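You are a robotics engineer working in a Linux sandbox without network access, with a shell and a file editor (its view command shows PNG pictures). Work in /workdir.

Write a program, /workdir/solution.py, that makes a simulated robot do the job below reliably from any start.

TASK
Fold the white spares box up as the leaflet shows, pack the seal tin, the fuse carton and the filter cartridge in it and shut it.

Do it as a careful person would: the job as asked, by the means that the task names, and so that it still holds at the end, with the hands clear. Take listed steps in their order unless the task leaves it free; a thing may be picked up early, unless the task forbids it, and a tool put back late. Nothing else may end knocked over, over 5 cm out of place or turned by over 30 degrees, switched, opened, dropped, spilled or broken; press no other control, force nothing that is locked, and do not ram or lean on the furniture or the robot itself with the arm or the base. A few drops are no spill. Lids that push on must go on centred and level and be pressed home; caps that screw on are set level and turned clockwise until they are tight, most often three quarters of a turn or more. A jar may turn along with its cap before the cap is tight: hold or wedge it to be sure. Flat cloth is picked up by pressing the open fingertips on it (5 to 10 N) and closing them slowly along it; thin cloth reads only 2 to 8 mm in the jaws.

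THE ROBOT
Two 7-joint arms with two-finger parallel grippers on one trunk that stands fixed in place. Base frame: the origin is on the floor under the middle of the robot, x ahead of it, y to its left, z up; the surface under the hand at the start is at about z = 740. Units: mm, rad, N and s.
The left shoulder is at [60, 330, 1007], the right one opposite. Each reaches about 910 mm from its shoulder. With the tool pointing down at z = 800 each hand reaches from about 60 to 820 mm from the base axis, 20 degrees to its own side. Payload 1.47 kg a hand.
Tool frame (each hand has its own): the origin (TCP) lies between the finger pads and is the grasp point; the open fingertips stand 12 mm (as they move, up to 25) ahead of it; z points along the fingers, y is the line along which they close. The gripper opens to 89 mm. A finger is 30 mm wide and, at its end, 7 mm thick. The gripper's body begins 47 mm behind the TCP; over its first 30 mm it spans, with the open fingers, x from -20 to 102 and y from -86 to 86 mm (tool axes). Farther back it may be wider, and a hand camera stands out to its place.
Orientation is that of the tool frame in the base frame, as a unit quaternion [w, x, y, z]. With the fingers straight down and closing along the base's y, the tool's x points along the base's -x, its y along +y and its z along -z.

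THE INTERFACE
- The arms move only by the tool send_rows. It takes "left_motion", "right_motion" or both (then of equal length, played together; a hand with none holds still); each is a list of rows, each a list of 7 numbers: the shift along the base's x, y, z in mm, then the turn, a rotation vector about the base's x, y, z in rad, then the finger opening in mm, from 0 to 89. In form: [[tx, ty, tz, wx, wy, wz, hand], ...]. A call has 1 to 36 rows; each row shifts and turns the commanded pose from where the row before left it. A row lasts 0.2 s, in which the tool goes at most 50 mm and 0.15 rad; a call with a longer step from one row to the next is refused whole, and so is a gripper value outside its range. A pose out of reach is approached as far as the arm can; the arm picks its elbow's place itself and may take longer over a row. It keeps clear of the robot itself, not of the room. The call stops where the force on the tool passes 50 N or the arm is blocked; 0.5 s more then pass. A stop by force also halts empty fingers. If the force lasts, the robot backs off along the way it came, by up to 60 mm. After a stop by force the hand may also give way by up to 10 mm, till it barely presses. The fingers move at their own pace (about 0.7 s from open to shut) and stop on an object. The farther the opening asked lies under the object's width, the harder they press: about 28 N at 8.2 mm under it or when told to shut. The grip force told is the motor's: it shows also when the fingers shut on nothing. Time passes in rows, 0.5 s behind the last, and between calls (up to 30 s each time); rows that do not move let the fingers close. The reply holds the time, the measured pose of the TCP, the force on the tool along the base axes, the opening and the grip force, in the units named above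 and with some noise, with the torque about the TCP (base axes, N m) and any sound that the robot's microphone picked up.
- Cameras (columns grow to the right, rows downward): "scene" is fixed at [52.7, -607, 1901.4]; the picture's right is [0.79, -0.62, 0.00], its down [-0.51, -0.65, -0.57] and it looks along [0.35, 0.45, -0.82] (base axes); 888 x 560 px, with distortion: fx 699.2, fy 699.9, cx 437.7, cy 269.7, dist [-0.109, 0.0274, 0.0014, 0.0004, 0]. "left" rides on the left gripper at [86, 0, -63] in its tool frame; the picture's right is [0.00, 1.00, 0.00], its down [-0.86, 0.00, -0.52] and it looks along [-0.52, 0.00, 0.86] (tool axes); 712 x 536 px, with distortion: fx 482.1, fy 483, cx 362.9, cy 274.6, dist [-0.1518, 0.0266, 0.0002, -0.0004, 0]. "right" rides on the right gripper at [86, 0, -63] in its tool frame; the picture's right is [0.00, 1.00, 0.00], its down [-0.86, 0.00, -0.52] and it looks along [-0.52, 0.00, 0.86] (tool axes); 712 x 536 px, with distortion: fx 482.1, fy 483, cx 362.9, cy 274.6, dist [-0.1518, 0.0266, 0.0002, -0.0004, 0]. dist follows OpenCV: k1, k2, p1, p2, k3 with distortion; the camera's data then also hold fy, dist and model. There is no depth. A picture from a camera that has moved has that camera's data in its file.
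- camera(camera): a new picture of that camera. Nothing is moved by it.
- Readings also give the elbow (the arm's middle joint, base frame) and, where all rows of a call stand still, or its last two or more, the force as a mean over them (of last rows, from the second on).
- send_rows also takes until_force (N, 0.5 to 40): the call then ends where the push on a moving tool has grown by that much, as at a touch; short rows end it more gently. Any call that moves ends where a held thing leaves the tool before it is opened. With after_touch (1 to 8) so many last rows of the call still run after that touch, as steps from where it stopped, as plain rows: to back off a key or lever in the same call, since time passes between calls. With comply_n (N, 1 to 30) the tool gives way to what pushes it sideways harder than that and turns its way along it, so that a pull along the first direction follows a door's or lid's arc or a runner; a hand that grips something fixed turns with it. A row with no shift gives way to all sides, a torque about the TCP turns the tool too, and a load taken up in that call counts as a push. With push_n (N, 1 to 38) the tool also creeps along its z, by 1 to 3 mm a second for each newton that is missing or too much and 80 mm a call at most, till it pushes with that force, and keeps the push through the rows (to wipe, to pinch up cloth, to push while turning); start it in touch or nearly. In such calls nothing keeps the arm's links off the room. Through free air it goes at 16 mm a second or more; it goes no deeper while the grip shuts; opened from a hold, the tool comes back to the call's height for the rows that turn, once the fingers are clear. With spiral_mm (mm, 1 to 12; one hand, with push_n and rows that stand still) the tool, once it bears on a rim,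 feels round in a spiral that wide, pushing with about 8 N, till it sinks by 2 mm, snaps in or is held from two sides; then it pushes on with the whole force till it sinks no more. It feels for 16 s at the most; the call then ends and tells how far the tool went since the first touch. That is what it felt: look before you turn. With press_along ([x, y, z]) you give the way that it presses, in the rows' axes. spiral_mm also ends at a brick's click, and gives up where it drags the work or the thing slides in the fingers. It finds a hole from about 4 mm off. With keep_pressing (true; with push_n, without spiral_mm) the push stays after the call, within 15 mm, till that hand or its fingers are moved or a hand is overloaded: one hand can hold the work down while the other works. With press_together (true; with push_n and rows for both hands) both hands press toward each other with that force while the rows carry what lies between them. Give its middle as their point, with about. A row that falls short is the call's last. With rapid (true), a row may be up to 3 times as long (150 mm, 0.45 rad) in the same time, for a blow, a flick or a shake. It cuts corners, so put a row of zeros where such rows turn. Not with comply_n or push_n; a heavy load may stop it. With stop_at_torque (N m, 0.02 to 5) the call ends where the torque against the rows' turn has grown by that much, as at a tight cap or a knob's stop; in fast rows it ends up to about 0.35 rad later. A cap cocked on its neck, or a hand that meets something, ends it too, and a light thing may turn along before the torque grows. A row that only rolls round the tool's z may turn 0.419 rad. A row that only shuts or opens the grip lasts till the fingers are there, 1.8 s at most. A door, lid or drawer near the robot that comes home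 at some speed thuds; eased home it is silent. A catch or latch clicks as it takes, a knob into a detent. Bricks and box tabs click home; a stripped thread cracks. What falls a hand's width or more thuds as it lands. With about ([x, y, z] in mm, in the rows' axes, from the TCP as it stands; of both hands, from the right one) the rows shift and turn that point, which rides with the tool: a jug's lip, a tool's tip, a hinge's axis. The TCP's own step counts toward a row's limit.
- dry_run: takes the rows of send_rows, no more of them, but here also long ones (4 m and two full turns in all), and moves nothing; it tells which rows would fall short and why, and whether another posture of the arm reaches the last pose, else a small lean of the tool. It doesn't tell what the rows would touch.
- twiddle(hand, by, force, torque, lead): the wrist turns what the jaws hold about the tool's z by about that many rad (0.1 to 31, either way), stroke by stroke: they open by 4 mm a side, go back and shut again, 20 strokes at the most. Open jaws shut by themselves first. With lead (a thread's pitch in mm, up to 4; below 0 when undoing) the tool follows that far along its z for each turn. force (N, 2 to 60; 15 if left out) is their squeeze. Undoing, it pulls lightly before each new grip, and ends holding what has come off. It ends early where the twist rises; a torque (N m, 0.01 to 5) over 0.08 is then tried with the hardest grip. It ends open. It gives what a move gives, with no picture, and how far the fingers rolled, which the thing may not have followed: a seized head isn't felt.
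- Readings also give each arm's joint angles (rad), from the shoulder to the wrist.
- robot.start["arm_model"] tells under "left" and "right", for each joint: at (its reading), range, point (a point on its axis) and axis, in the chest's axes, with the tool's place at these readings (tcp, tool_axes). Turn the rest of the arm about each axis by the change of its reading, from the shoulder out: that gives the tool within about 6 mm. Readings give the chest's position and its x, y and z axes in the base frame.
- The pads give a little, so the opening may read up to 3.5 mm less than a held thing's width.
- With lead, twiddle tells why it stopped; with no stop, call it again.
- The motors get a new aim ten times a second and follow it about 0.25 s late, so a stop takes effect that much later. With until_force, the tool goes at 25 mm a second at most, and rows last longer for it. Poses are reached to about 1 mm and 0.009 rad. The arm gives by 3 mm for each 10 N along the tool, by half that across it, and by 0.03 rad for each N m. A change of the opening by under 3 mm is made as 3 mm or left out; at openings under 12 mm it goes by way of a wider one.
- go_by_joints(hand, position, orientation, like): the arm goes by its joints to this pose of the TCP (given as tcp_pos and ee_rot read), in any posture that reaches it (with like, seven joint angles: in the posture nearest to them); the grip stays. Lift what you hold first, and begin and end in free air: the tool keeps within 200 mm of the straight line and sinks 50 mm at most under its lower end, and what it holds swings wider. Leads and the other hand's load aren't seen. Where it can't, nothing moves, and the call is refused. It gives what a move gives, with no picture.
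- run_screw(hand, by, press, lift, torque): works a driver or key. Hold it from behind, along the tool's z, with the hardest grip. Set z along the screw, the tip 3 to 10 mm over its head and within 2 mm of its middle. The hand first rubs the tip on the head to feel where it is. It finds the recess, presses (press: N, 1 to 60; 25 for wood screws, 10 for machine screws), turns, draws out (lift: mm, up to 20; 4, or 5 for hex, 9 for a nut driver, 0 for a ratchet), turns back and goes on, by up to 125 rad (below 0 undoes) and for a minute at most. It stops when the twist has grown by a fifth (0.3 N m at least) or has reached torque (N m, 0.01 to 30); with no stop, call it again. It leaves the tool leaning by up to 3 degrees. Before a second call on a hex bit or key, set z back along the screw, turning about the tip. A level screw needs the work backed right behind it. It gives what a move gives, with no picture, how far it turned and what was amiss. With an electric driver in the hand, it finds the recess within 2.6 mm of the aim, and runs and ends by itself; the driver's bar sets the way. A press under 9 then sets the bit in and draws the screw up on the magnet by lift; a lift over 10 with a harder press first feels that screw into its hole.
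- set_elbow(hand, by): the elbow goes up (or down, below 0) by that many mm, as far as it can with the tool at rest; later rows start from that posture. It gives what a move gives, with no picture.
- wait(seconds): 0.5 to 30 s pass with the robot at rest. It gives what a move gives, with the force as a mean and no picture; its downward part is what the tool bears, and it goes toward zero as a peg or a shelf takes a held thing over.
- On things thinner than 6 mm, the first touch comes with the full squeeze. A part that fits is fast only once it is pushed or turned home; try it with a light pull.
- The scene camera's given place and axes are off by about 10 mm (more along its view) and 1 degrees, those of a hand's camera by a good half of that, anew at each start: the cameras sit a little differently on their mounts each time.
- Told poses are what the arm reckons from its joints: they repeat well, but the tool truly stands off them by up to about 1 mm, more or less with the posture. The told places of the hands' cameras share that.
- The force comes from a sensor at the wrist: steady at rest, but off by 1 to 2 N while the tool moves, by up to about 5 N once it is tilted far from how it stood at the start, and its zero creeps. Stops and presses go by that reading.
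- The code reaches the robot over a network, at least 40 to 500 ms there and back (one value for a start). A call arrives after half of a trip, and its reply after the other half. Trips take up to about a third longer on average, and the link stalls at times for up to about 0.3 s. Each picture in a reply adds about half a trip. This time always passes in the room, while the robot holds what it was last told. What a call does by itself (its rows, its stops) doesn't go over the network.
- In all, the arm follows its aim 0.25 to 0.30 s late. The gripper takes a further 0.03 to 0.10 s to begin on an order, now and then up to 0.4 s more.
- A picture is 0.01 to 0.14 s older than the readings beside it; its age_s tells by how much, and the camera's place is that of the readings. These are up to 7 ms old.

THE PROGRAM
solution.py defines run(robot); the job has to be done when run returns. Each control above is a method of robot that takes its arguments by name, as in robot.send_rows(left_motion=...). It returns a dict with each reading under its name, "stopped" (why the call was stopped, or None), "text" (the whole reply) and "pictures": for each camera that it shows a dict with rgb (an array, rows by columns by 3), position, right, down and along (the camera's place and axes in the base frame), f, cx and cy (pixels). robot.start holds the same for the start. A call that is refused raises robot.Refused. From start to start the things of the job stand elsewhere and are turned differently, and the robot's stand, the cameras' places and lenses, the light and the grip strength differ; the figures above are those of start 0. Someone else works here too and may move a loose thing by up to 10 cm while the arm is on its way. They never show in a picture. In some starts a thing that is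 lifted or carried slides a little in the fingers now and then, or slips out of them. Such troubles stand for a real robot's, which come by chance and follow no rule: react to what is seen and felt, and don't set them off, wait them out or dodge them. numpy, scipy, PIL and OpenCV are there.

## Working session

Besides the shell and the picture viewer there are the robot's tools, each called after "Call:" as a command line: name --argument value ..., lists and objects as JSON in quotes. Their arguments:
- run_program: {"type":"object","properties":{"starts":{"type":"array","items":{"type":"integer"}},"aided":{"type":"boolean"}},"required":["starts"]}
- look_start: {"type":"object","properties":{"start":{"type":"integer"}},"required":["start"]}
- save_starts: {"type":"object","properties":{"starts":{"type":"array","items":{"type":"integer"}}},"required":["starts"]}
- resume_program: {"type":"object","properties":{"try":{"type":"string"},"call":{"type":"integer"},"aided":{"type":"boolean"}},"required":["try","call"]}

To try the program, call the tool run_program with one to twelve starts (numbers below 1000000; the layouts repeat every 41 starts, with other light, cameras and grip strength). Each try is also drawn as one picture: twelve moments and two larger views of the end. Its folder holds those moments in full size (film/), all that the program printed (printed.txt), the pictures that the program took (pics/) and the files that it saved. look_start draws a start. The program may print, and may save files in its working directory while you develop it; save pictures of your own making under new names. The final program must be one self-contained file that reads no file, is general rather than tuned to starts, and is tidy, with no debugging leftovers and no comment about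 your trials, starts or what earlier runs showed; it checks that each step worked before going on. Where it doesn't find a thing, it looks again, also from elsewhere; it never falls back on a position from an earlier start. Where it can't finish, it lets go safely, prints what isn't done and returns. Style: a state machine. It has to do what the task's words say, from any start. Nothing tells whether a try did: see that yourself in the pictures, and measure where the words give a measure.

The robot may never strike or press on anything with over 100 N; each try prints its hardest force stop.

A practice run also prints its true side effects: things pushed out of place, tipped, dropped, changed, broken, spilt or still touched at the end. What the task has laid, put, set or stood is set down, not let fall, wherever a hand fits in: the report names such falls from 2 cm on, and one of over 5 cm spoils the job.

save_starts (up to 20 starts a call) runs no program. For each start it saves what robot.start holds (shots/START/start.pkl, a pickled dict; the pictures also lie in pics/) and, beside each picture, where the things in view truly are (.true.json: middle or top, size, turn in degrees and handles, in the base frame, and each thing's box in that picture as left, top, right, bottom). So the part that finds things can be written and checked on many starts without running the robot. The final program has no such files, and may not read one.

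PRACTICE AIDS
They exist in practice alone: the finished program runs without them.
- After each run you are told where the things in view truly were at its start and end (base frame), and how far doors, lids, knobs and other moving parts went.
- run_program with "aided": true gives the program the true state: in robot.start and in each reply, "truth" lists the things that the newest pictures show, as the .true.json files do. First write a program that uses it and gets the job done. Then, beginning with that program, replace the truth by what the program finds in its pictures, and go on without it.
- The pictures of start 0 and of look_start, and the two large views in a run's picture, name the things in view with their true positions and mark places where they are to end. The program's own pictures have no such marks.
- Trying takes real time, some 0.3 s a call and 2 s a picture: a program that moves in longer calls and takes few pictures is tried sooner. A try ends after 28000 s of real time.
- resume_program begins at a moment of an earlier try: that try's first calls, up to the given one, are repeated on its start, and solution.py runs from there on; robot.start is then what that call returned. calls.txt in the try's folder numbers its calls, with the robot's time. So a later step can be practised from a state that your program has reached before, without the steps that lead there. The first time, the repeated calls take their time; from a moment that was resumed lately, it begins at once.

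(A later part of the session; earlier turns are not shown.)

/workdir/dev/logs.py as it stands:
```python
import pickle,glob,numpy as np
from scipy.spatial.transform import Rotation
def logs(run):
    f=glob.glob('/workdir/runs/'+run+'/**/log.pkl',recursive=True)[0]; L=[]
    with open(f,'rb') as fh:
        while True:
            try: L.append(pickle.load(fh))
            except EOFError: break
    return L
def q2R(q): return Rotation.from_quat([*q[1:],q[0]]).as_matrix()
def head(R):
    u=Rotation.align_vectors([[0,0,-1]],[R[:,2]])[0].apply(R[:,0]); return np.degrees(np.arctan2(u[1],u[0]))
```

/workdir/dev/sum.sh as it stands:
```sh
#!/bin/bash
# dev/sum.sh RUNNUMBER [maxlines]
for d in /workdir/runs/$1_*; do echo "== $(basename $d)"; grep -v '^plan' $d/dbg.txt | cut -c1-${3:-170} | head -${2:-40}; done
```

```bash
cd /workdir && cat src/d_fold.py src/e_lid.py
```

```text
# ---------------------------------------------------------------- folding the tray
# The blank lies with its lid away from the robot. One hand holds it down, the other one folds.

MID = CARD / 2                          # height of the creases over the table
HAND_AT = {1: 'left', -1: 'right'}


class Flap(namedtuple('Flap', 'hinge out length camera')):
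    """A point under a panel's crease, the way out to its edge, and the camera's side of the hand that folds it."""

    def pad(self, out, z, lean, g, finger=1):
        """The tip of the outer (or, with -1, the inner) pad at this place beside the crease."""
        R = axes(leaning(self.out, lean), self.camera)
        return tip_at(self.hinge + self.out * out + Z * z, R, g, self.out * finger)

    def above(self):
        return self.pad(self.length + 5, 25, 5, 45)


def over_hold(point, toward, lean, camera, g):
    return tip_at(point + Z * 25, axes(leaning(toward, lean), camera), g)


def hold(arms, hand, force):
    """Comes down from a pose of over_hold and keeps the card pressed."""
    arms.shift(hand, -Z * 13, step=12)
    arms.press(hand, force)


def bear_on(arms, hand, way, push, free):
    """Moves on along `way` until the finger pushes with about that force."""
    for _ in range(4):
        felt = (free - arms.force(hand)) @ way
        if abs(felt - push) < 1.2:
            return
        arms.shift(hand, way * np.clip((push - felt) / STIFFNESS, -4, 5), step=2)
    if (free - arms.force(hand)) @ way < push / 2:
        raise Trouble('the finger found no edge to bear on')


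def roll_up(arms, hand, flap):
    """Takes the pad, and by friction the edge that it bears on, up round the flap's crease."""
    start = tip_of(arms.aim[hand], flap.out) - flap.hinge
    radius, floor, g = start @ flap.out, start[2], arms.aim[hand].g
    arms.go(hand, *(flap.pad(radius * cos(t), floor + radius * sin(t), 5 + t / 4, g) for t in range(5, 51, 5)), step=6)
    return floor


def lift_flap(arms, hand, flap, push=10):
    """Lays a pad against the edge of a flap that lies flat, and rolls it up."""
    arms.go(hand, flap.pad(flap.length + 5, 4, 5, 45), step=12)
    free = arms.force(hand)
    arms.lower(hand, 7, tip_of(arms.pose(hand), flap.out)[2] - TABLE - 2, force=2, step=0.8)
    down = moved(arms.aim[hand], -Z * 1.2 - flap.out)
    arms.go(hand, down, moved(down, -flap.out * (4 + push / STIFFNESS)), step=2.5)
    bear_on(arms, hand, -flap.out, push, free)
    return roll_up(arms, hand, flap), free


def fold_over(arms, hand, flap, top, g=45):
    """Lets a lifted flap sink back, gets under its edge and pushes it round to the angle `top`."""
    r = flap.length

    def pushing(t):
        lean = np.interp(t, [40, 90, 150], [10, 18, 28])
        under = np.interp(t, [20, 80, 110, 150], [11, 14, 13, 6])
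        if t > 90 - lean:
            out, z = (r - under) * cos(t), (r - under) * sin(t)
        else:
            out, z = r * cos(t) - under * sin(lean), r * sin(t) - under * cos(lean)
        return flap.pad(out + MID * sin(t), max(3.5, MID + z - MID * cos(t)), lean, np.interp(t, [90, 130], [g, 14]))

    arms.go(hand, flap.pad(r * cos(50) + 10, r * sin(50) + 6, 15, g), flap.pad(r + 8, 30, 10, g),
            flap.pad(r + 6, 3.5, 10, g), step=14)
    arms.go(hand, *map(pushing, range(10, min(top, 140) + 1, 10)), step=8)
    if top > 140:
        arms.go(hand, pushing(top), step=2)


def stand_up(arms, hand, flap, top):
    """Folds a flat flap so far over that it springs back to about upright."""
    lift_flap(arms, hand, flap)
    fold_over(arms, hand, flap, top)
    r = flap.length
    arms.go(hand, flap.pad(-22, r - 14, 25, 20), flap.pad(2, r - 5, 20, 45), flap.pad(22, r + 8, 20, 45), step=12)


def side_wall(box, side):
    return Flap(box.at(0, side * 81.5), box.L * side, 49.5, box.A)


def over_base(box, side):
    """Where the other hand holds while this side is worked on."""
    return over_hold(box.at(0, -side * 12), -box.L * side, 25, -box.L * side, 50)


def at_ear(box, side, end, along, inward, back=0):
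    """The inner pad's tip beside an ear's crease, with the outer finger just outside the side wall."""
    out = box.L * side
    g = max(12, (inward + 7) / cos(22))
    point = box.at(end * (63 + along), side * (81.5 - inward), max(8, 3.5 + g * sin(22)))
    R = axes(leaning(out, 22), box.A)
    return tip_at(point - R[:, 2] * back, R, g, -out)


def over_ear(box, side, end):
    return at_ear(box, side, end, 56, -36, 65)


def fold_ear(arms, box, side, end):
    """Sweeps an ear round with the inner finger, while the outer one backs the side wall."""
    sweep = [(56, -10), (54, 6), (47, 20), (37, 30), (22, 37), (0, 37), (-22, 31), (-38, 23)]
    for path, step in (([(56, -36, 2)], 15), (sweep, 9), ([(-52, 26), (-78, 26), (-78, 26, 55)], 14)):
        arms.go(HAND_AT[side], *(at_ear(box, side, end, *p) for p in path), step=step)


def straighten(arms, box, side):
    """Pushes a side wall upright again, which its ears have levered outward."""
    path = [(30, 60), (24, 35), (0, 35), (20, 38), (24, 70)]
    arms.go(HAND_AT[side], *(side_wall(box, side).pad(*p, 20, 30) for p in path), step=15)


def inner_wall(box):
    return Flap(box.at(-118, 0), -box.A, 52.5, box.L)


def front_wall(box):
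    return Flap(box.at(-66.5, 0), -box.A, 58, box.L)


def behind_front(box):
    """Where the left hand holds while the front wall is raised."""
    return over_hold(box.at(32, 0), box.A, 30, box.L, 0)


def crease_front(arms, box):
    """Creases the top of the front wall, then the wall's foot."""
    wall = front_wall(box)
    floor, free = lift_flap(arms, 'right', inner_wall(box), 8)
    fold_over(arms, 'right', inner_wall(box), 110)
    arms.go('right', wall.pad(63, 34, 8, 65), wall.pad(63, 5, 5, 65), step=9)
    arms.go('right', wall.pad(63, floor + 0.3, 5, 65), step=2)
    arms.shift('right', box.A * 9, step=2.5)
    bear_on(arms, 'right', box.A, 9, free)
    roll_up(arms, 'right', wall)
    fold_over(arms, 'right', wall, 90, 65)
    arms.go('right', wall.pad(45, 45, 20, 65), wall.pad(60, 100, 20, 65), step=15)


def on_back_ears(box, z, g):
    return tip_at(box.at(68, 0, z), axes(leaning(box.A, 15), box.A), g)


def hold_sides(arms, box):
    """Presses both back ears down, which stands the sides upright and levels the front ears."""
    arms.go('left', on_back_ears(box, 60, 89), step=12)
    arms.go('left', on_back_ears(box, 55, 86), on_back_ears(box, 49.5, 70), step=1.5)
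    arms.press('left', 13)


def before_front(box):
    return front_wall(box).pad(66, 112, 25, 60, -1)


def roll_inner_wall(arms, box):
    """Rolls the inner wall over the ears with one finger, while the other one backs the front wall."""
    def inner(out, z, lean, g):
        return front_wall(box).pad(out, z, lean, g, -1)

    def round_crease(t, r):
        out, z = -8 - r * cos(t) - MID * sin(t), 53 - r * sin(t) + MID * cos(t)
        lean = np.interp(t, [0, 30, 65], [30, 22, 0])
        return inner(out, z, lean, (2.5 - out) / cos(lean))

    arms.go('right', inner(66, 74, 25, 60), step=25)
    arms.go('right', *(inner(*p, 28, 62) for p in [(48, 74), (24, 78), (0, 78), (-25, 75), (-44, 68)]), step=7)
    arms.go('right', *(round_crease(t, 36 + t / 20) for t in range(-10, 61, 10)), step=5)
    squeeze = [(-26, 18, 29), (-20, 15, 23), (-16, 13, 19), (-4.5, 12, 0)]
    arms.go('right', *(inner(out, z, 0, g) for out, z, g in squeeze), step=3, rest=2)
    if arms.width('right') > 13:
        raise Trouble('the inner wall did not come down')


def on_front_wall(box, z, g, l=0, camera=-1):
    return tip_at(box.at(-62.5, l, z), axes(-Z, box.L * camera), g)


def press_tabs(arms, box):
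    """Presses the front wall's top, harder if need be, until the tabs click into their slots."""
    arms.press('right', 34)
    arms.release('right')
    for path in ([(15, 45)], [(72, 45), (68, 25), (62, 0), (57, 0)]):
        arms.go('right', *(on_front_wall(box, z, g, camera=1) for z, g in path), step=12, rest=2)
    for force in (26, 37):
        if 'click' not in arms.heard:
            arms.press('right', force)
            arms.release('right')


def fold_poses(box):
    """The poses in folding that take the longest reach."""
    for side in (1, -1):
        yield HAND_AT[side], over_ear(box, side, 1)
        yield HAND_AT[side], at_ear(box, side, 1, 47, 20)
        yield HAND_AT[-side], over_base(box, side)
    yield 'left', behind_front(box)
    yield 'left', on_back_ears(box, 80, 89)
    yield 'right', over_spare(box.at(34, 0), box.deg, 56, 70)


# ---------------------------------------------------------------- the lid
# The tray stands with its lid to the robot's left. The right hand holds it, the left one works the lid.

def wing(box, side):
    return Flap(box.at(191, side * 75), box.L * side, 43.5, box.A)


def tuck(box):
    return Flap(box.at(237, 0), box.A, 42, -box.L)


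def over_lid(box):
    """Where the right hand holds while the wings and the tuck are creased."""
    return over_hold(box.at(135, 0), -box.A, 30, -box.A, 56)


def crease_tuck(arms, box):
    """Creases the tuck only so far that it clears the table and still glides into the box."""
    lift_flap(arms, 'left', tuck(box))
    fold_over(arms, 'left', tuck(box), 100)
    arms.go('left', tuck(box).pad(30, 45, 15, 45), tuck(box).pad(32, 70, 15, 45), step=14)


def pinch_front(arms, box, l=0):
    arms.go('right', on_front_wall(box, 31, 32, l=l), step=12)
    arms.go('right', on_front_wall(box, 31, 0, l=l), rest=3)
    if not 6 < arms.width('right') < 14:
        raise Trouble('the front wall is not between the fingers')


def unpinch(arms):
    arms.shift('right', 0 * Z, 32, rest=1)
    arms.shift('right', Z * 40, step=20)


def on_wing(box, t, g, back=0):
    """The hand round the near wing, when lid and back wall have swung up together by t degrees."""
    swing = turn(-box.L, t)
    R = swing @ axes(leaning(box.A, 45), box.A)
    point = box.at(66.5, 0, MID) + swing @ (box.A * 108 + box.L * 75 + Z * 21)
    return tip_at(point - R[:, 2] * back, R, 3)._replace(g=g)


def swing_lid(arms, box):
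    """Creases the foot of the back wall, so that the lid comes to rest off the table."""
    arms.go('left', on_wing(box, 0, 30), step=12)
    arms.go('left', on_wing(box, 0, 0), rest=3)
    if not 1.5 < arms.width('left') < 6:
        raise Trouble('the wing is not between the fingers')
    arms.go('left', *(on_wing(box, t, 0) for t in (10, 20, 30, 40, 50, 58, 64, 55, 45, 35, 27)), step=12, swing=0.1)
    arms.go('left', on_wing(box, 27, 30), rest=1)
    arms.go('left', on_wing(box, 27, 30, 60), step=15)


def stick(box, a, z, lean, g=0):
    """The leading edge of the left hand's finger that faces the front wall, at this place."""
    R = axes(leaning(box.A, lean), -box.L)
    return tip_at(box.at(a, 0, z) + R[:, 1] * np.sign(R[:, 1] @ box.A) * 7, R, g, -box.A)


def behind_lid(box, wall, t, r, lean, g=0):
    """That fingertip on the outside of the lid, r from its crease, with back wall and lid raised to these angles."""
    a = 66.5 + 51 * cos(wall) + r * cos(t) + MID * sin(t)
    z = MID + 51 * sin(wall) + r * sin(t) - MID * cos(t)
    if t + lean < 90:
        under = 119.5 - r
        a, z = a + under * (cos(t) - sin(lean)), z + under * (sin(t) - cos(lean))
    return stick(box, a, z, lean, g)


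def astride_lid(box, t):
    """One finger on the lid, the other one backing the back wall."""
    return behind_lid(box, 90, t, np.interp(t, [147, 155], [56, 62.3]) / sin(max(t, 147) - 90), 35, 70)


def thumb(box, a, z, lean, edge=1):
    """The right hand's fingers at the front, with the inner (or, with -1, outer) edge of their tips at this place."""
    R = axes(leaning(-box.A, lean), -box.A)
    return tip_at(box.at(a, 0, z) + R[:, 0] * 15 * edge, R, 40)


def bring_lid_over(arms, box):
    """Pushes the lid up, gets under the back wall and stands it up, then tips the lid until its wings have entered."""
    arms.travel({'right': thumb(box, -63.5, 78, 40, -1), 'left': stick(box, 268, 70, 45)}, over=190)
    hold(arms, 'right', 20)
    rise = [(20, 24, 102), (25, 35, 100), (30, 45, 102), (38, 60, 104), (46, 75, 105), (53, 88, 106)]
    arms.go('left', stick(box, 240, 48, 45), *(behind_lid(box, *p, 45) for p in rise), step=15)
    arms.go('left', *(stick(box, a, z, 48) for a, z in [(120, 115), (126, 60), (124, 16)]), step=15)
    arms.go('left', *(stick(box, 68 + 40 * cos(t), 40 * sin(t), 48) for t in (24, 35, 50, 65, 80, 91)), step=7)
    tip = [(95, 2, 42, 0), (110, 14, 38, 15), (120, 32, 35, 40), (132, 55, 35, 70)]
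    arms.go('left', *(behind_lid(box, 90, *p) for p in tip), step=8)
    arms.release('right')
    arms.go('right', thumb(box, -110, 85, 30), thumb(box, -115, 115, 12), step=20)


def tuck_in(arms, box):
    """Bends the tuck back and lowers the lid, until the tuck's edge is behind the front wall."""
    arms.go('left', *(astride_lid(box, t) for t in (140, 148, 155)), step=8)
    bend = [(-76, 115), (-66.5, 95), (-62, 88), (-55, 83), (-47, 80), (-40, 79)]
    arms.go('right', *(thumb(box, *p, 12) for p in bend), step=8)
    arms.follow({'left': [astride_lid(box, t) for t in (159, 163, 167)],
                 'right': [thumb(box, *p, 12) for p in [(-41, 71), (-42, 63), (-43, 55)]]}, step=4)
    arms.go('right', thumb(box, -62, 59, 12), thumb(box, -85, 62, 12), step=10)
    arms.shift('left', Z * 45 + box.A * 15, step=10)


def press_lid(arms, box):
    arms.travel({'right': thumb(box, -25, 100, 0), 'left': moved(arms.aim['left'], box.A * 80 + Z * 30)}, over=100)
    arms.lower('right', 51, 40, force=18, step=4)
    arms.shift('right', Z * 60, step=10)


def shut_poses(box):
    """The poses in shutting that take the longest reach."""
    yield 'right', over_lid(box)
    yield 'right', on_front_wall(box, 70, 32, l=-55)
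    yield 'right', thumb(box, -25, 100, 0)
    yield 'left', wing(box, -1).above()
    yield 'left', astride_lid(box, 167)


# ---------------------------------------------------------------- carrying and dragging

def over_spare(point, heading, width, z, g=None):
    """The hand upright, so that its tips stand z over the point once they have shut to this width."""
    return tip_at(point + Z * z, axes(-Z, turn(Z, heading) @ X), width)._replace(g=width - 9 if g is None else g)


def finger_room(name, place, heading, others):
    """How far the open fingers round a spare stay from the points of other things."""
    inner = SPARES[name].width / 2 + 6
    fingers = np.vstack([patch(-15, 15, side * inner, side * (inner + 11), pitch=5) for side in (1, -1)])
    return gap(Place(*place.o[:2], heading).world(fingers), others)


def on_blank(hand, place, middle, z):
    """Shut fingers over the blank at `place`, set so that they stand well when it is at `middle`."""
    point = middle.o + Y * 108 * OUTWARD[hand]
    reach = (point - SHOULDER[hand]) * (1, 1, 0)
    R = axes(leaning(-unit(reach), np.interp(np.linalg.norm(reach), [540, 700], [0, 20])), reach)
    return tip_at(place.world(middle.local(point)) + Z * z, place.R @ middle.R.T @ R, 0)


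def slide_blank(arms, way):
    """Presses both hands on the blank and leads it through these places."""
    middle = Place(*np.mean([numbers(way[0]), numbers(way[-1])], axis=0))
    for hand in HANDS:
        hold(arms, hand, 10)
    offset = {h: arms.aim[h].p - on_blank(h, way[0], middle, 0).p for h in HANDS}
    arms.follow({h: [moved(on_blank(h, place, middle, 0), offset[h]) for place in way[1:]] for h in HANDS},
                step=14, swing=0.08)
    arms.release(*HANDS)
```

```bash
cd /workdir && cat src/b_see.py; cat src/dbg.py; cat dev/res.py
```

```text
# ---------------------------------------------------------------- the box and the spares

CARD, RIM = 3.0, 51.5                   # thickness of the card, height of the walls

# One half of the box's outline, part by part: its height, and its corners as (a, l).
HALF_OUTLINE = {
    'front': (CARD, [(-171.5, 0), (-171.5, 26), (-174.5, 28), (-174.5, 60), (-171.5, 62), (-171.5, 75), (-124.5, 78)]),
    'sides': (CARD, [(-121.6, 84), (-121.6, 119), (-103, 129), (-65, 129), (-63, 131), (63, 131), (65, 129),
                     (101.5, 129), (120.4, 119), (120.4, 84)]),
    'lid': (CARD, [(124, 84), (132, 94.5), (143, 103.7), (155, 111.2), (169, 118.5), (214.5, 118.5), (230.7, 77),
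                   (235, 75), (240, 71), (279.6, 59.7), (279.6, 0)]),
    'rim': (RIM, [(-68.5, 0), (-68.5, 76), (-63, 79.5), (55, 79.5)]),
    'front top': (RIM + 1.5, [(-68.5, 0), (-68.5, 60)]),
}
FLAT = ('front', 'sides', 'lid')


def outline(parts, pitch=5):
    """Points along the outline of these parts, and the outward normals there."""
    points, normals = [], []
    for height, corners in map(HALF_OUTLINE.get, parts):
        corners = [vec(a, l, height) for a, l in corners]
        for p, q in zip(corners, corners[1:]):
            length, way = np.linalg.norm(q - p), unit(q - p)
            for s in np.arange(4, length - 3.9, pitch):
                for mirror in (vec(1, 1, 1), vec(1, -1, 1)):
                    points.append((p + way * s) * mirror)
                    normals.append(np.cross(Z, way) * mirror)
    return np.array(points), np.array(normals)


def patch(a0, a1, l0, l1, z=0, pitch=15):
    """Points that cover a level rectangle, its border included."""
    a, l = (np.linspace(u, v, int(np.ceil(abs(v - u) / pitch)) + 1) for u, v in ((a0, a1), (l0, l1)))
    return np.array([(u, v, z) for u in a for v in l])


def circle(radius, z=0, count=36):
    return np.array([(radius * cos(t), radius * sin(t), z) for t in np.arange(count) * 360 / count])


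def disc(radius):
    return np.vstack([circle(radius), circle(radius * 0.7, count=24), circle(radius * 0.4, count=12)])


# width: across the grip; body: points of its footprint; face: the corners of its coloured part;
# colour: a test of (log red/green, log blue/green); spot: its place in the box.
Spare = namedtuple('Spare', 'width round body face colour spot')
SPARES = {
    'seal tin': Spare(50, True, disc(25), circle(22.5, 20), lambda r, b: b - r > 0.3, (-14, 33)),
    'fuse carton': Spare(56, False, patch(-28, 28, -18, 18, pitch=5),
                         np.vstack([patch(-28, 28, -18, 18, z, 60) for z in (0, 20)]),
                         lambda r, b: (b < -0.45) & (abs(r - 0.1) < 0.17), (34, 0)),
    'filter cartridge': Spare(44, True, disc(22), circle(22, 20), lambda r, b: (r < -0.25) & (b < -0.05), (-14, -36)),
}


# ---------------------------------------------------------------- seeing

WOOD = vec(0.085, 0, -0.185)            # tint of the table top
CAMERA, CAMERA_TILT = vec(86, 0, -63), 31


def tint(rgb):
    """Log of each colour against the green, which light and shade leave alone."""
    level = np.log(rgb + 20)
    return level - level[..., 1:2]


def warmth(rgb):
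    """About 0 on the white card and 1 on the wood."""
    t = tint(rgb)
    return (t[..., 0] - t[..., 2]) / (WOOD[0] - WOOD[2])


def wooden(rgb):
    return (abs(warmth(rgb) - 1.1) < 0.55) & (abs(tint(rgb)[..., 0] - WOOD[0]) < 0.08) & (rgb[..., 1] > 55)


def looking(eye, target, heading=0):
    """The pose that has the hand's camera at `eye`, looking at `target`."""
    R = axes(target - eye, turn(Z, heading) @ X) @ turn(Y, CAMERA_TILT)
    return Pose(eye - R @ CAMERA, R, 89)


def looking_down(x, y, height, heading=0, tilt=0):
    """The same, for a camera over (x, y) that looks down and by `tilt` back under its hand."""
    eye = vec(x, y, TABLE + height)
    return looking(eye, eye + leaning(turn(Z, heading) @ X, tilt), heading)


def grid(middle, half, pitch):
    """A square of level points; rows run along x and columns along y."""
    steps = np.arange(-half, half + 1e-6, pitch)
    return middle + X * steps[:, None, None] + Y * steps[None, :, None]


class Lens:
    """What has been learnt about a hand's camera: how it sits on its mount, and its colour cast."""

    def __init__(self):
        self.fix, self.gain = np.zeros(6), None


class View:
    """A picture of a hand's camera. The first one of a lens has to show mostly table."""

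    def __init__(self, picture, lens):
        self.lens = lens
        self.focal, self.centre = vec(picture['f'], picture['fy']), vec(picture['cx'], picture['cy'])
        self.dist = vec(*picture['dist'])
        self.told = vec(*picture['position']), axes(picture['along'], vec(*picture['right']))
        rgb = np.asarray(picture['rgb'], np.float32)
        if lens.gain is None:
            upper = cv2.blur(rgb, (5, 5))[:len(rgb) * 2 // 3].reshape(-1, 3)
            warm = warmth(upper)
            low, high = np.percentile(warm, [60, 85])
            lens.gain = np.exp(WOOD - np.median(tint(upper[(warm >= low) & (warm <= high)]), axis=0))
        self.rgb = np.maximum((rgb + 20) * lens.gain - 20, 0).astype(np.float32)

    def camera(self, fix=None):
        fix = self.lens.fix if fix is None else fix
        p, R = self.told
        return p + R @ fix[:3], R @ Rotation.from_rotvec(fix[3:]).as_matrix()

    def sights(self, points):
        """The ways to these points, in the camera's axes."""
        p, R = self.camera()
        local = (points - p) @ R
        return local / np.maximum(local[..., 2:], 1e-3)

    def colours(self, points):
        """The colours in which these points show; not a number where the picture ends."""
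        x, y, _ = np.moveaxis(np.clip(self.sights(points), -2, 2), -1, 0)
        k1, k2, p1, p2, k3 = self.dist
        r2 = x * x + y * y
        radial = 1 + r2 * (k1 + r2 * (k2 + r2 * k3))
        u = self.focal[0] * (x * radial + 2 * p1 * x * y + p2 * (r2 + 2 * x * x)) + self.centre[0]
        v = self.focal[1] * (y * radial + 2 * p2 * x * y + p1 * (r2 + 2 * y * y)) + self.centre[1]
        u[r2 > 1.7] = -9
        u, v = (w.reshape(len(w), -1).astype(np.float32) for w in (u, v))
        return cv2.remap(self.rgb, u, v, cv2.INTER_LINEAR, borderValue=(np.nan,) * 3).reshape(points.shape)

    def edges(self, box, points, normals, reach):
        """Which points of an outline have an edge from card to wood within `reach`, and the sights to it."""
        steps = np.arange(-reach - 3, reach + 3.1, 0.5)
        across = normals[:, None, None] * steps[:, None, None]
        along = np.cross(Z, normals)[:, None, None] * np.arange(-2, 3)[:, None]
        rgb = self.colours(box.world(points[:, None, None] + across + along)).mean(axis=2)
        warm, blue = warmth(rgb), rgb[..., 2]
        drop = np.nan_to_num(-gaussian_filter1d(blue, 1.5, axis=1, order=1, truncate=2.7)[:, 6:-6])
        card = (warm[:, :-12] < 0.4) & (blue[:, :-12] > 0.4 * np.median(self.rgb[::8, ::8, 2]))
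        best = np.argmax(drop * (card & (warm[:, 12:] > 0.55)), axis=1)
        facing = np.sum((box.local(self.camera()[0]) - points) * normals, axis=1) > 0
        found = np.flatnonzero((best > 0) & (best < drop.shape[1] - 1) & ~(facing & (points[:, 2] > CARD)))
        before, peak, after = (drop[found, best[found] + i] for i in (-1, 0, 1))
        between = np.clip((before - after) / (2 * (before - 2 * peak + after) - 1e-9), -1, 1)
        offset = steps[6:][best[found]] + 0.5 * between
        return found, self.sights(box.world(points[found] + normals[found] * offset[:, None]))

    def spares(self, spare, middle, half, floor=0):
        """All patches near `middle` that have this spare's colour and shape, as (misfit, place)."""
        pitch = 1 if half < 200 else 2
        level = grid(vec(*middle[:2], TABLE + floor + 20), half, pitch)
        red, _, blue = np.moveaxis(tint(self.colours(level)), -1, 0)
        mask = spare.colour(red, blue).astype(np.uint8)
        for operation, size in ((cv2.MORPH_CLOSE, 3), (cv2.MORPH_OPEN, 3)):
            mask = cv2.morphologyEx(mask, operation, np.ones((size, size), np.uint8))
        eye, ways = self.camera()[0], circle(1)
        for contour in cv2.findContours(mask, cv2.RETR_EXTERNAL, cv2.CHAIN_APPROX_SIMPLE)[0]:
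            if not 700 < cv2.contourArea(cv2.convexHull(contour)) * pitch ** 2 < 4500:
                continue
            rim = level[contour[:, 0, 1], contour[:, 0, 0]]
            extent, centre = (rim @ ways.T).max(axis=0) + pitch / 2, rim.mean(axis=0)
            for deg in [0] if spare.round else range(0, 180, 2):
                rays = Place(*centre[:2], deg).world(spare.face) + Z * floor - eye
                gap = extent - ((eye + rays * (centre[2] - eye[2]) / rays[:, 2:]) @ ways.T).max(axis=0)
                shift = 2 * gap @ ways / len(ways)
                yield np.sqrt(np.mean((gap - ways @ shift) ** 2)), Place(*(centre + shift)[:2], deg)


def bare(views, points):
    """The share of these points behind which some view shows the table."""
    return np.mean(np.any([wooden(view.colours(points)) for view in views], axis=0))


def coloured(views, spare, points):
    """The largest share of these points that a view shows in this spare's colour."""
    return max(np.mean(spare.colour(*tint(view.colours(points))[:, ::2].T)) for view in views)


def shifted(view, parts, box):
    """Whether the table shows, from above and clear of the side walls, where these parts are thought to lie."""
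    points, normals = outline(parts)
    inside = points - normals * 7
    rays = box.local(view.camera()[0]) - inside
    a, l, _ = abs(inside + rays * RIM / rays[:, 2:]).T
    clear = (rays[:, 2] > np.linalg.norm(rays, axis=1) * cos(55)) & ((a > 135) | (l < 65))
    return np.sum(wooden(view.colours(box.world(inside))) & clear) > 7


def match_box(views, parts, middle, half, turns):
    """The place where card inside the outline and wood outside it fit best, to some 5 mm."""
    pitch, margin = 4, 300
    points, normals = outline(parts)
    level = grid(middle + Z * points[0, 2], half + margin, pitch)
    wood = sum(np.nan_to_num(warmth(view.colours(level)).clip(0, 1) - 0.5) for view in views).astype(np.float32)
    best = -np.inf, None
    for deg in turns:
        stamp = np.zeros((2 * margin // pitch + 1,) * 2, np.float32)
        for depth in (-12, -8, -4, 4, 8, 12):
            cells = np.rint(((points + normals * depth) @ turn(Z, deg).T + margin) / pitch).astype(int)
            np.add.at(stamp, (cells[:, 0], cells[:, 1]), np.sign(depth))
        _, score, _, (col, row) = cv2.minMaxLoc(cv2.matchTemplate(wood, stamp, cv2.TM_CCORR))
        if score > best[0]:
            best = score, Place(middle[0] - half + row * pitch, middle[1] - half + col * pitch, wrap(deg))
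    return best[1]


def fit_box(views, parts, box, reaches=(10, 5, 3), lenses=()):
    """Fits the place, and the mounts of `lenses`, to the edges of these parts."""
    points, normals = outline(parts)

    def misfits(x):
        fixes = {lens: x[3 + 6 * i:9 + 6 * i] for i, lens in enumerate(lenses)}
        gaps = []
        for view, (found, sights) in zip(views, edges):
            p, R = view.camera(fixes.get(view.lens))
            rays = sights @ R.T
            hits = p + rays * (TABLE + points[found, 2:] - p[2]) / rays[:, 2:]
            gaps.append(np.sum((Place(*x[:3]).local(hits) - points[found]) * normals[found], axis=1))
        return np.concatenate(gaps)

    x = np.concatenate([[*box.o[:2], box.deg], *(lens.fix for lens in lenses)])
    prior = np.concatenate([x[:3], np.zeros(len(x) - 3)])
    spread = np.concatenate([[30, 30, 10], *([3, 3, 5, 0.007, 0.007, 0.007] for _ in lenses)])
    for reach in reaches:
        edges = [view.edges(Place(*x[:3]), points, normals, reach) for view in views]
        x = least_squares(lambda x: np.concatenate([misfits(x), (x - prior) / spread]), x, x_scale=spread,
                          loss='soft_l1', f_scale=0.7).x
        for i, lens in enumerate(lenses):
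            lens.fix = x[3 + 6 * i:9 + 6 * i]
    return Place(x[0], x[1], wrap(x[2]))


def showing(views, part, box):
    """The share of a part's outline that has an edge in some view."""
    points, normals = outline([part])
    return len({i for view in views for i in view.edges(box, points, normals, 3)[0]}) / len(points)


# ---- development aids
import pickle, sys, traceback
_print=print
def print(*a):
    with open('dbg.txt','a') as fh: _print(*a,file=fh)
    if str(a[0]).startswith(('Not done','The box is')): _print(*a)
_calls=[0]; _prev=[]; TRUTH={}
def spy(robot):
    class S:
        start=robot.start; Refused=robot.Refused
        def __getattr__(s,n):
            f=getattr(robot,n)
            def g(**kw):
                r=f(**kw); _calls[0]+=1
                st=[fr.name for fr in traceback.extract_stack()[:-1] if fr.filename.endswith('solution.py') and fr.name not in('run','send','follow','go','w','<lambda>','<listcomp>','note')]
                d={k:v for k,v in r.items() if k not in('pictures','text')}; d['stack']=st; d['box']=numbers(JOB.box) if JOB.box else None
                with open('log.pkl','ab') as fh: pickle.dump((_calls[0],n,kw,d),fh)
                for t in r.get('truth',[]): TRUTH[t['name']]=t
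                if r.get('heard'): print('   heard #%d'%_calls[0],r['heard'],st[-2:])
                why=r.get('stopped')
                if why and 'as much as was asked' not in why and 'left the tool' not in why: print('   STOP #%d'%_calls[0],why[:90],st[-3:])
                return r
            return g
    return S()
def ang(T):
    s=['%s=%.0f'%(''.join(w[0] for w in n.split()[3:]).upper() if len(n.split())>4 else n.split()[3],t['now']) for n,t in sorted(T.items()) if 'now' in t and abs(t['now'])>=1 and n.startswith('white')]
    b=T.get('white spares box')
    if b: s+=['@%.0f,%.0f,%.0f'%(*b['centre'][:2],wrap(b['yaw']+90))]+(['TILT%s'%b['tilt']] if b['tilt'] else [])
    return s
def _wrap(name):
    f=getattr(Job,name)
    def w(self):
        try: nxt=f(self)
        except Trouble: nxt='!'; raise
        finally:
            a=ang(TRUTH); e=''
            b=TRUTH.get('white spares box')
            if b and self.box and name.startswith(('inspect','survey')): e='err %.0f,%.0f,%.1f'%(*(self.box.o[:2]-b['centre'][:2]),wrap(self.box.deg-b['yaw']-90))
            print('%s #%d t%.0f %s'%(name,_calls[0],self.arms.read['time_s'],e),' '.join(x for x in a if x not in _prev)); _prev[:]=a
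            with open('state_%03d.pkl'%_calls[0],'wb') as fh: pickle.dump(dict(lens={h:(l.fix,l.gain) for h,l in self.lenses.items()},box=self.box and numbers(self.box),spares={n:numbers(p) for n,p in self.spares.items()},undone=self.undone,heard=self.arms.heard),fh)
            if name=='survey' and self.room:
                with open('room.pkl','wb') as fh: pickle.dump((np.packbits(self.room.open),self.room.edge,{n:numbers(p) for n,p in self.spares.items()}),fh)
        return nxt
    setattr(Job,name,w)
for _n in Job.STATES: _wrap(_n)
def run(robot):
    global JOB
    JOB=Job(spy(robot)); JOB.run()
# dev/res.py RUN CALL STATE [python lines run on job] : builds a solution.py that resumes RUN after CALL in STATE
import sys,base64,zlib,os,subprocess
exec(open('/workdir/dev/rv.py').read())
run,n,st=sys.argv[1],int(sys.argv[2]),sys.argv[3]
S=state(run,n); f='/workdir/runs/%s/room.pkl'%run
if os.path.exists(f): R=pickle.load(open(f,'rb'))
else:
    s0=state(run,13); r=Room(views(run,*[c[0] for c in cams(run) if c[0]<=13]),Place(*s0['box'])); R=(np.packbits(r.open),r.edge,s0['spares'])
def plain(x):
    if isinstance(x,dict): return {k:plain(v) for k,v in x.items()}
    if isinstance(x,(list,tuple)): return [plain(v) for v in x]
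    if isinstance(x,np.ndarray): return x.tolist()
    if isinstance(x,np.generic): return x.item()
    return x
blob=base64.b64encode(zlib.compress(bytes(R[0]))).decode()
open('/workdir/tmp/resume.py','w').write('''
import base64,zlib
def run(robot):
    global JOB
    job=JOB=Job(spy(robot)); S=%r; R=%r
    for h,(fix,gain) in S['lens'].items(): job.lenses[h].fix,job.lenses[h].gain=vec(*fix),vec(*gain)
    job.box=Place(*S['box']); job.spares={n:Place(*p) for n,p in S['spares'].items()}; job.undone=S['undone']
    job.arms.heard=S.get('heard','click' if 'folding the box' not in job.undone else '')
    r=job.room=Room.__new__(Room); r.level=grid(vec(560,0,TABLE),720,4); r.edge=R[0]
    r.open=np.unpackbits(np.frombuffer(zlib.decompress(base64.b64decode(%r)),np.uint8))[:361*361].reshape(361,361)>0
    r.measure({n:Place(*p) for n,p in R[1].items()})
    with open('room.pkl','wb') as fh: pickle.dump((np.packbits(r.open),r.edge,R[1]),fh)
    %s
    job.run(%r)
'''%(plain(S),plain(R[1:]),blob,'; '.join(sys.argv[4:]) or 'pass',st))
subprocess.run(['/workdir/dev/mk.sh','tmp/resume.py'])
```

```bash
cd /workdir && dev/sum.sh 052 60 170 | grep -v "^inspect_tray.* err -\?[0-2],-\?[0-2],"
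```

```text
== 052_start0
survey #13 t32 err 0,0,0.1 @449,150,6
raise_sides #45 t99  LBE=-10 LFE=-10 LS=78 RBE=-9 RFE=-9 RS=78 @449,151,6
fold_ears #85 t189  LBE=84 LFE=82 LS=79 RBE=81 RFE=81 RS=78 @450,150,6
raise_front #115 t251  FW=41 IW=13 LS=77 RFE=82 RS=76 WT=32 @450,151,6
roll_front #144 t314  FW=53 IW=76 LBE=87 LFE=89 LS=92 RBE=86 RFE=88 RS=90 WT=40 @443,149,5
roll_front #173 t372  IW=73 LBE=91 LFE=89 LS=92 RBE=89 RFE=87 RS=90 WT=41 @442,147,4
roll_front #202 t434  IW=75 LBE=90 LFE=89 LS=92 RBE=88 RFE=87 RS=90 @441,147,3
roll_front #231 t494  FW=50 IW=74 LBE=90 LFE=89 LS=92 RBE=89 RFE=89 RS=92 WT=41 @440,145,1
Giving up at roll_front.
Not done: folding the box, packing the spares, shutting the lid.
== 052_start1
survey #13 t29 err 1,-0,-0.2 @456,159,-14
drag #25 t49  @473,142,-3
raise_sides #62 t117  LBE=-9 LFE=-9 LS=77 RBE=-8 RFE=-8 RS=76 @475,143,-3
fold_ears #102 t200  LBE=83 LFE=81 LS=78 RBE=80 RFE=81 RS=77 @475,143,-3
raise_front #135 t260  FW=42 IW=12 LS=76 RS=75 WT=32 @476,143,-3
roll_front #151 t300  FW=89 IW=92 LBE=87 LFE=90 LS=92 RBE=81 RFE=90 RS=92 WT=78
Trouble in roll_front: the inner wall did not come down
roll_front #183 t367  FW=53 IW=72 LBE=88 LFE=89 LS=92 RBE=88 RFE=88 RS=90 WT=45 @483,143,-3
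roll_front #213 t421  FW=49 IW=69 LBE=90 LFE=89 LS=92 RBE=84 RFE=89 RS=92 WT=48 @482,142,-5
roll_front #241 t474  FW=54 IW=77 LBE=92 LFE=88 LS=91 RBE=90 RFE=87 RS=89 WT=39 @478,136,-6
Giving up at roll_front.
Not done: folding the box, packing the spares, shutting the lid.
== 052_start2
survey #13 t28 err -1,-1,0.4 @550,147,-9
drag #25 t48  @463,159,-4
drag #42 t73  @440,159,-2
raise_sides #79 t139  LBE=-9 LFE=-9 LS=77 RBE=-8 RFE=-8 RS=76 @443,159,-2
fold_ears #118 t217  LBE=82 LFE=80 LS=78 RBE=80 RFE=81 RS=77 @443,159,-1
raise_front #148 t272  FW=41 IW=9 LS=75 RS=75 WT=35 @445,159,-2
roll_front #163 t302  FW=89 IW=69 LBE=89 LFE=90 LS=91 RBE=88 RFE=90 RS=92 WT=93 @444,161,-1
Trouble in roll_front: the inner wall did not come down
   heard #166 thud ['back_off', 'travel']
roll_front #182 t344  FW=89 IW=83 LBE=89 LFE=90 LS=91 RBE=88 RFE=90 RS=91 WT=83 @444,164,-2
Trouble in roll_front: the inner wall did not come down
   heard #185 thud ['back_off', 'travel']
   heard #202 click, click ['press_tabs', 'press']
roll_front #207 t394  FW=90 IW=98 LBE=89 LFE=90 LS=90 RBE=90 RFE=90 RS=91 WT=82 @451,152,0
pack #220 t414  
Trouble in pack: the seal tin is not between the fingers
pack #242 t446  
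pack #255 t466  
pack #267 t487  
pack #267 t487  
turn_tray #274 t503  IW=97 @457,21,90
inspect_lid #279 t509 err 1,1,0.1 
crease #310 t577  LLW=89 LF=50 RLW=90 @459,21,90
inspect_lid #317 t586 err 1,1,0.2 @460,21,90
raise_lid #327 t608  IW=100 LBE=72 lid=17 WT=80 @458,23,91
close_lid #337 t635  BW=4 FW=89 IW=92 lid=61 LF=49 WT=87 @455,-113,89
tuck_lid #345 t653  lid=41 @454,-146,88
front 0.0 0.0 0.24324324324324326
inspect_shut #350 t659 err 7,168,2.2 
tuck_lid #359 t682  lid=34 LF=50 @454,-147,88
front 0.0 0.0 0.24324324324324326
inspect_shut #364 t688 err 7,169,2.2 
tuck_lid #373 t711  
front 0.0 0.0 0.25675675675675674
inspect_shut #378 t716 err 7,169,2.2 
tuck_lid #387 t740  
front 0.0 0.0 0.2702702702702703
inspect_shut #392 t745 err 7,169,2.2 
Giving up at tuck_lid.
Not done: shutting the lid.
== 052_start4
survey #13 t27 err -0,-1,-0.2 @507,108,-18
drag #25 t48  @491,109,-9
drag #41 t70  @481,110,-5
raise_sides #80 t133  LBE=-10 LFE=-10 LS=77 RBE=-7 RFE=-7 RS=75 @482,110,-5
fold_ears #120 t210  LBE=80 LFE=79 RBE=83 RFE=81 RS=76 @483,110,-5
raise_front #149 t264  FW=40 IW=11 LS=75 RS=74 WT=34 @485,110,-5
roll_front #164 t304  FW=89 IW=82 LBE=88 LFE=90 LS=90 RBE=88 RFE=90 RS=92 WT=84
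Trouble in roll_front: the inner wall did not come down
   heard #167 thud ['back_off', 'travel']
roll_front #183 t338  FW=89 IW=98 LBE=91 LFE=90 LS=90 RBE=91 RFE=90 RS=92 WT=74 @495,89,-7
Trouble in roll_front: the inner wall did not come down
   heard #204 click, click ['press_tabs', 'press']
roll_front #209 t385  IW=98 LBE=91 LS=92 RBE=91 RS=92 WT=81 @499,91,-6
pack #222 t402  
Trouble in pack: the seal tin is not between the fingers
pack #244 t436  
pack #258 t456  
pack #270 t475  
pack #270 t475  
turn_tray #277 t491  LS=89 @456,-9,90
inspect_lid #282 t496 err -1,1,-0.5 
crease #305 t537  LLW=88 RS=91 @457,-8,89
Trouble in crease: the finger found no edge to bear on
inspect_lid #316 t556 err -1,-0,-0.3 
crease #338 t601  LF=49 RLW=89 @459,-9,89
inspect_lid #345 t612 err -1,1,0.4 
raise_lid #355 t633  BW=19 IW=100 lid=2 RS=90 WT=79 @459,-7,90
close_lid #366 t659  BW=84 IW=98 LBE=89 lid=46 LF=48 RBE=89 RS=89 WT=81 @460,-15,90
tuck_lid #374 t677  BW=43 LBE=85 lid=28 LF=71 RBE=85 @460,-100,90
front 0.0 0.0 0.21621621621621623
inspect_shut #379 t684 err -2,92,-0.6 
close_lid #388 t706  BW=45 LBE=86 lid=29 RBE=86
tuck_lid #396 t724  BW=39 LBE=85 lid=28 RBE=85 @460,-106,89
front 0.0 0.0 0.21621621621621623
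inspect_shut #401 t733 err -2,98,0.4 
close_lid #410 t757  BW=43 lid=29
tuck_lid #418 t775  BW=39 lid=28 @460,-111,90
front 0.0 0.0 0.25675675675675674
inspect_shut #423 t781 err -2,103,-0.6 
Giving up at close_lid.
Not done: shutting the lid.
```

```bash
cd /workdir && cat dev/log.py; python dev/log.py 052_start0 120 144 | cut -c1-260
```

```text
# dev/log.py RUN a b : the calls a..b of a run
import sys; sys.path.insert(0,'/workdir/dev')
from logs import *
def wrap(d): return (d+180)%360-180
def ang(T):
    s=['%s=%.0f'%(''.join(w[0] for w in n.split()[3:]).upper() if len(n.split())>4 else n.split()[3],t['now']) for n,t in sorted(T.items()) if 'now' in t and abs(t['now'])>=1 and n.startswith('white')]
    b=T.get('white spares box')
    if b: s+=['@%.0f,%.0f,%.0f'%(*b['centre'][:2],wrap(b['yaw']+90))]+(['TILT%s'%b['tilt']] if b['tilt'] else [])
    s+=['%s@%.0f,%.0f,%.0f'%(n.split()[1][:4],*t['centre'][:2],t['centre'][2]-740) for n,t in T.items() if n in('seal tin','fuse carton','filter cartridge')]
    return s
if __name__=='__main__':
  T={}; prev=[]; a,b=int(sys.argv[2]),int(sys.argv[3])
  for n,name,kw,r in logs(sys.argv[1]):
    for t in r.get('truth',[]): T[t['name']]=t
    now=ang(T)
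    if a<=n<=b and name!='camera':
        bx=r['box']; R=Rotation.from_euler('z',bx[2] if bx is not None else 0,degrees=True).as_matrix(); o=np.array([*bx[:2],740]) if bx is not None else 0
        s='%d t%.0f %s'%(n,r['time_s'],'.'.join(r['stack'][-2:]))
        for h in('left','right'):
            if h+'_motion' in kw or kw.get('hand')==h:
                w=r[h+'_width']; tip=r[h+'_tcp_pos']+q2R(r[h+'_ee_rot'])[:,2]*np.interp(w,[0,10,30,50,70,89],[24.6,25,24.9,22.8,19,12.1])
                s+=' |%s %s f=%s w%.1f'%(h[0],','.join('%.0f'%v for v in (tip-o)@R),','.join('%.0f'%v for v in np.array(r[h+'_wrist_force'])@R),w)
        print(s,'STOP' if r.get('stopped') else '',r.get('heard',''),'|',' '.join(w for w in now if w not in prev))
    if name!='camera' or not a<=n<=b: prev=now
122 t266 roll_front.travel |l 68,0,79 f=-0,-1,0 w88.9 |r -161,-0,100 f=0,0,1 w60.1   | 
124 t268 roll_front.hold_sides |l 68,-0,60 f=-0,-1,0 w88.9   | 
125 t279 roll_front.hold_sides |l 67,-0,50 f=-0,-1,2 w69.0   | LBE=85 LS=86 RBE=82 RS=86
126 t281 hold_sides.press |l 70,-1,44 f=-0,-0,7 w71.4   | FW=38 LBE=82 LFE=88 LS=92 RBE=78 RFE=88 RS=92
127 t282 roll_front.roll_inner_wall |r -160,1,61 f=0,0,1 w60.1   | LBE=83 RBE=79
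128 t286 roll_front.roll_inner_wall |r -50,-0,54 f=-1,0,2 w62.8   | FW=90 IW=20 LBE=88 LFE=90 RBE=88 RFE=90 WT=54
129 t289 roll_front.roll_inner_wall |r -53,0,21 f=-1,-1,5 w29.6   | FW=88 IW=70 LBE=90 RBE=90 WT=77 @450,151,6
130 t292 roll_front.roll_inner_wall |r -61,1,16 f=-1,-1,9 w9.4   | FW=90 IW=110 LBE=92 RBE=92 WT=70 @451,152,6
131 t293 press_tabs.press |r -62,1,16 f=-7,-12,34 w9.4   | 
132 t295 press_tabs.press |r -61,2,15 f=3,5,26 w9.4   | 
133 t296 press_tabs.press |r -61,2,13 f=-5,-8,36 w9.4   | WT=71
134 t298 press_tabs.release |r -63,-1,19 f=-0,-0,-4 w9.8   | BW=1 IW=111 LBE=91 WT=69 @449,149,6 TILT2
135 t299 roll_front.press_tabs |r -60,2,19 f=1,1,2 w44.9   | FW=86 IW=90 LBE=88 RBE=88 WT=55 @445,150,5
136 t302 roll_front.press_tabs |r -61,1,60 f=0,0,1 w0.0   | FW=51 IW=72 LBE=87 LFE=89 RBE=86 RFE=88 RS=91 WT=44 @443,149,6
137 t304 press_tabs.press |r -60,1,54 f=-3,-10,24 w0.0   | FW=52 IW=81 RFE=92 RS=90 WT=41
138 t305 press_tabs.press |r -59,1,54 f=3,4,22 w0.0   | IW=82 RFE=95 RS=91 WT=40
139 t306 press_tabs.press |r -59,1,54 f=-2,-5,28 w0.0   | RFE=96
140 t308 press_tabs.release |r -61,1,61 f=-0,0,1 w0.0   | IW=75 RFE=88 RS=90
141 t309 press_tabs.press |r -60,2,53 f=-5,-13,30 w0.0   | IW=83 RFE=92 WT=39 @443,149,5
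142 t311 press_tabs.press |r -59,2,53 f=3,2,30 w0.0   | FW=53 IW=85 LBE=88 RFE=95 WT=37
143 t312 press_tabs.press |r -59,2,53 f=-3,-5,39 w0.0   | IW=86 RFE=97 RS=91 WT=36
144 t314 press_tabs.release |r -61,0,59 f=0,-0,1 w0.0   | IW=76 LBE=87 RFE=88 RS=90 WT=40
```

```bash
cd /workdir && python dev/log.py 052_start2 152 166 | cut -c1-260; python dev/log.py 052_start4 153 166 | cut -c1-260; python dev/log.py 052_start1 139 152 | cut -c1-260
```

```text
152 t281 look.settle |r -78,-95,340 f=0,-0,0 w88.7   | 
155 t286 roll_front.travel |l 67,1,80 f=-0,0,0 w88.7 |r -159,0,99 f=-0,-0,1 w58.8   | 
157 t288 roll_front.hold_sides |l 68,-0,60 f=-0,0,0 w88.7   | 
158 t290 roll_front.hold_sides |l 68,-1,50 f=-0,0,2 w67.3   | FW=38 LBE=83 LFE=81 LS=86 RBE=81 RFE=82 RS=87
159 t291 hold_sides.press |l 70,-2,44 f=-0,-0,8 w69.4   | FW=37 LBE=81 LFE=88 LS=92 RBE=78 RFE=88 RS=92 TILT1
160 t292 roll_front.roll_inner_wall |r -160,0,62 f=-0,-0,0 w58.8   | LBE=82 RBE=79
161 t297 roll_front.roll_inner_wall |r -50,-1,53 f=-1,-0,2 w61.9   | FW=89 IW=14 LBE=88 LFE=90 LS=91 RBE=88 RFE=90 WT=61 @444,160,-1
162 t300 roll_front.roll_inner_wall |r -53,0,21 f=1,0,4 w32.0   | FW=88 IW=45 LBE=89 WT=98 @445,161,-1
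163 t302 roll_front.roll_inner_wall |r -58,1,17 f=2,-3,12 w21.1   | FW=89 IW=69 WT=93 @444,161,-1
164 t304 back_off.release |l 69,-0,42 f=0,1,2 w70.0   | IW=70 LBE=86 LS=89 RBE=85 RS=89 WT=91 @443,162,-1
165 t306 let_go.shift |r -60,1,19 f=1,-0,1 w37.1   | FW=88 IW=62 LBE=85 LS=90 RBE=84 RS=90 WT=87 @442,162,-1
166 t311 back_off.travel |l -75,260,358 f=-0,1,-0 w88.7 |r -56,-582,351 f=-0,-0,0 w88.4  thud | IW=37 LFE=80 LS=78 WT=53 @443,161,-2
153 t273 look.settle |r -72,-97,340 f=0,0,-1 w88.8   | 
156 t277 roll_front.travel |l 67,1,81 f=0,0,0 w88.8 |r -160,-1,100 f=0,0,-1 w60.0   | 
158 t279 roll_front.hold_sides |l 68,-1,59 f=-0,0,0 w88.8   | 
159 t291 roll_front.hold_sides |l 68,-0,50 f=0,1,3 w68.4   | FW=38 LFE=81 LS=86 RS=86 @483,110,-5
160 t292 hold_sides.press |l 70,-0,44 f=0,1,7 w70.3   | FW=36 LBE=79 LFE=88 LS=92 RBE=81 RFE=88 RS=92
161 t294 roll_front.roll_inner_wall |r -160,-1,61 f=0,-0,0 w60.0   | LBE=81 RBE=82 TILT1
162 t298 roll_front.roll_inner_wall |r -50,1,54 f=0,-0,1 w63.1   | FW=90 IW=17 LBE=86 LFE=90 RBE=86 RFE=90 WT=58
163 t301 roll_front.roll_inner_wall |r -54,2,20 f=-2,-0,4 w31.6   | FW=88 IW=51 LBE=88 LS=90 RBE=88 WT=94 @483,111,-5
164 t304 roll_front.roll_inner_wall |r -61,2,17 f=-0,-3,11 w18.8   | FW=89 IW=82 WT=84
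165 t305 back_off.release |l 68,-0,42 f=0,1,2 w70.8   | IW=83 LBE=87 LS=89 RBE=86 RS=89 WT=83 @483,112,-4
166 t307 let_go.shift |r -61,2,18 f=2,-0,1 w34.8   | FW=88 IW=73 LBE=86 LFE=89 RFE=89 WT=80
139 t269 look.settle |r -75,-95,340 f=1,1,2 w87.1   | 
142 t273 roll_front.travel |l 69,-0,79 f=1,-0,0 w88.9 |r -160,-1,99 f=1,1,1 w59.8   | 
144 t274 roll_front.hold_sides |l 67,0,60 f=1,-0,1 w88.9   | 
145 t286 roll_front.hold_sides |l 68,1,50 f=1,-0,3 w68.0   | FW=40 LFE=82 LS=86 RS=85
146 t288 hold_sides.press |l 69,1,44 f=1,1,7 w69.8   | FW=39 LBE=81 LFE=88 LS=92 RBE=78 RFE=88 RS=91
147 t289 roll_front.roll_inner_wall |r -160,0,62 f=-0,1,1 w59.8   | LBE=82 RS=92 TILT1
148 t293 roll_front.roll_inner_wall |r -51,0,54 f=-1,0,2 w62.6   | FW=90 IW=18 LFE=90 RFE=90 WT=56
149 t297 roll_front.roll_inner_wall |r -54,1,20 f=0,1,1 w31.7 STOP  | IW=61 LBE=86 RBE=81 WT=84
150 t298 roll_front.roll_inner_wall |r -54,1,20 f=-0,2,1 w31.7   | IW=60
151 t300 roll_front.roll_inner_wall |r -62,0,16 f=-3,-3,10 w16.6   | FW=89 IW=92 LBE=87 WT=78
152 t302 back_off.release |l 68,0,44 f=1,-0,4 w70.6   | IW=93 LBE=88 RBE=83 RS=91 WT=76
```

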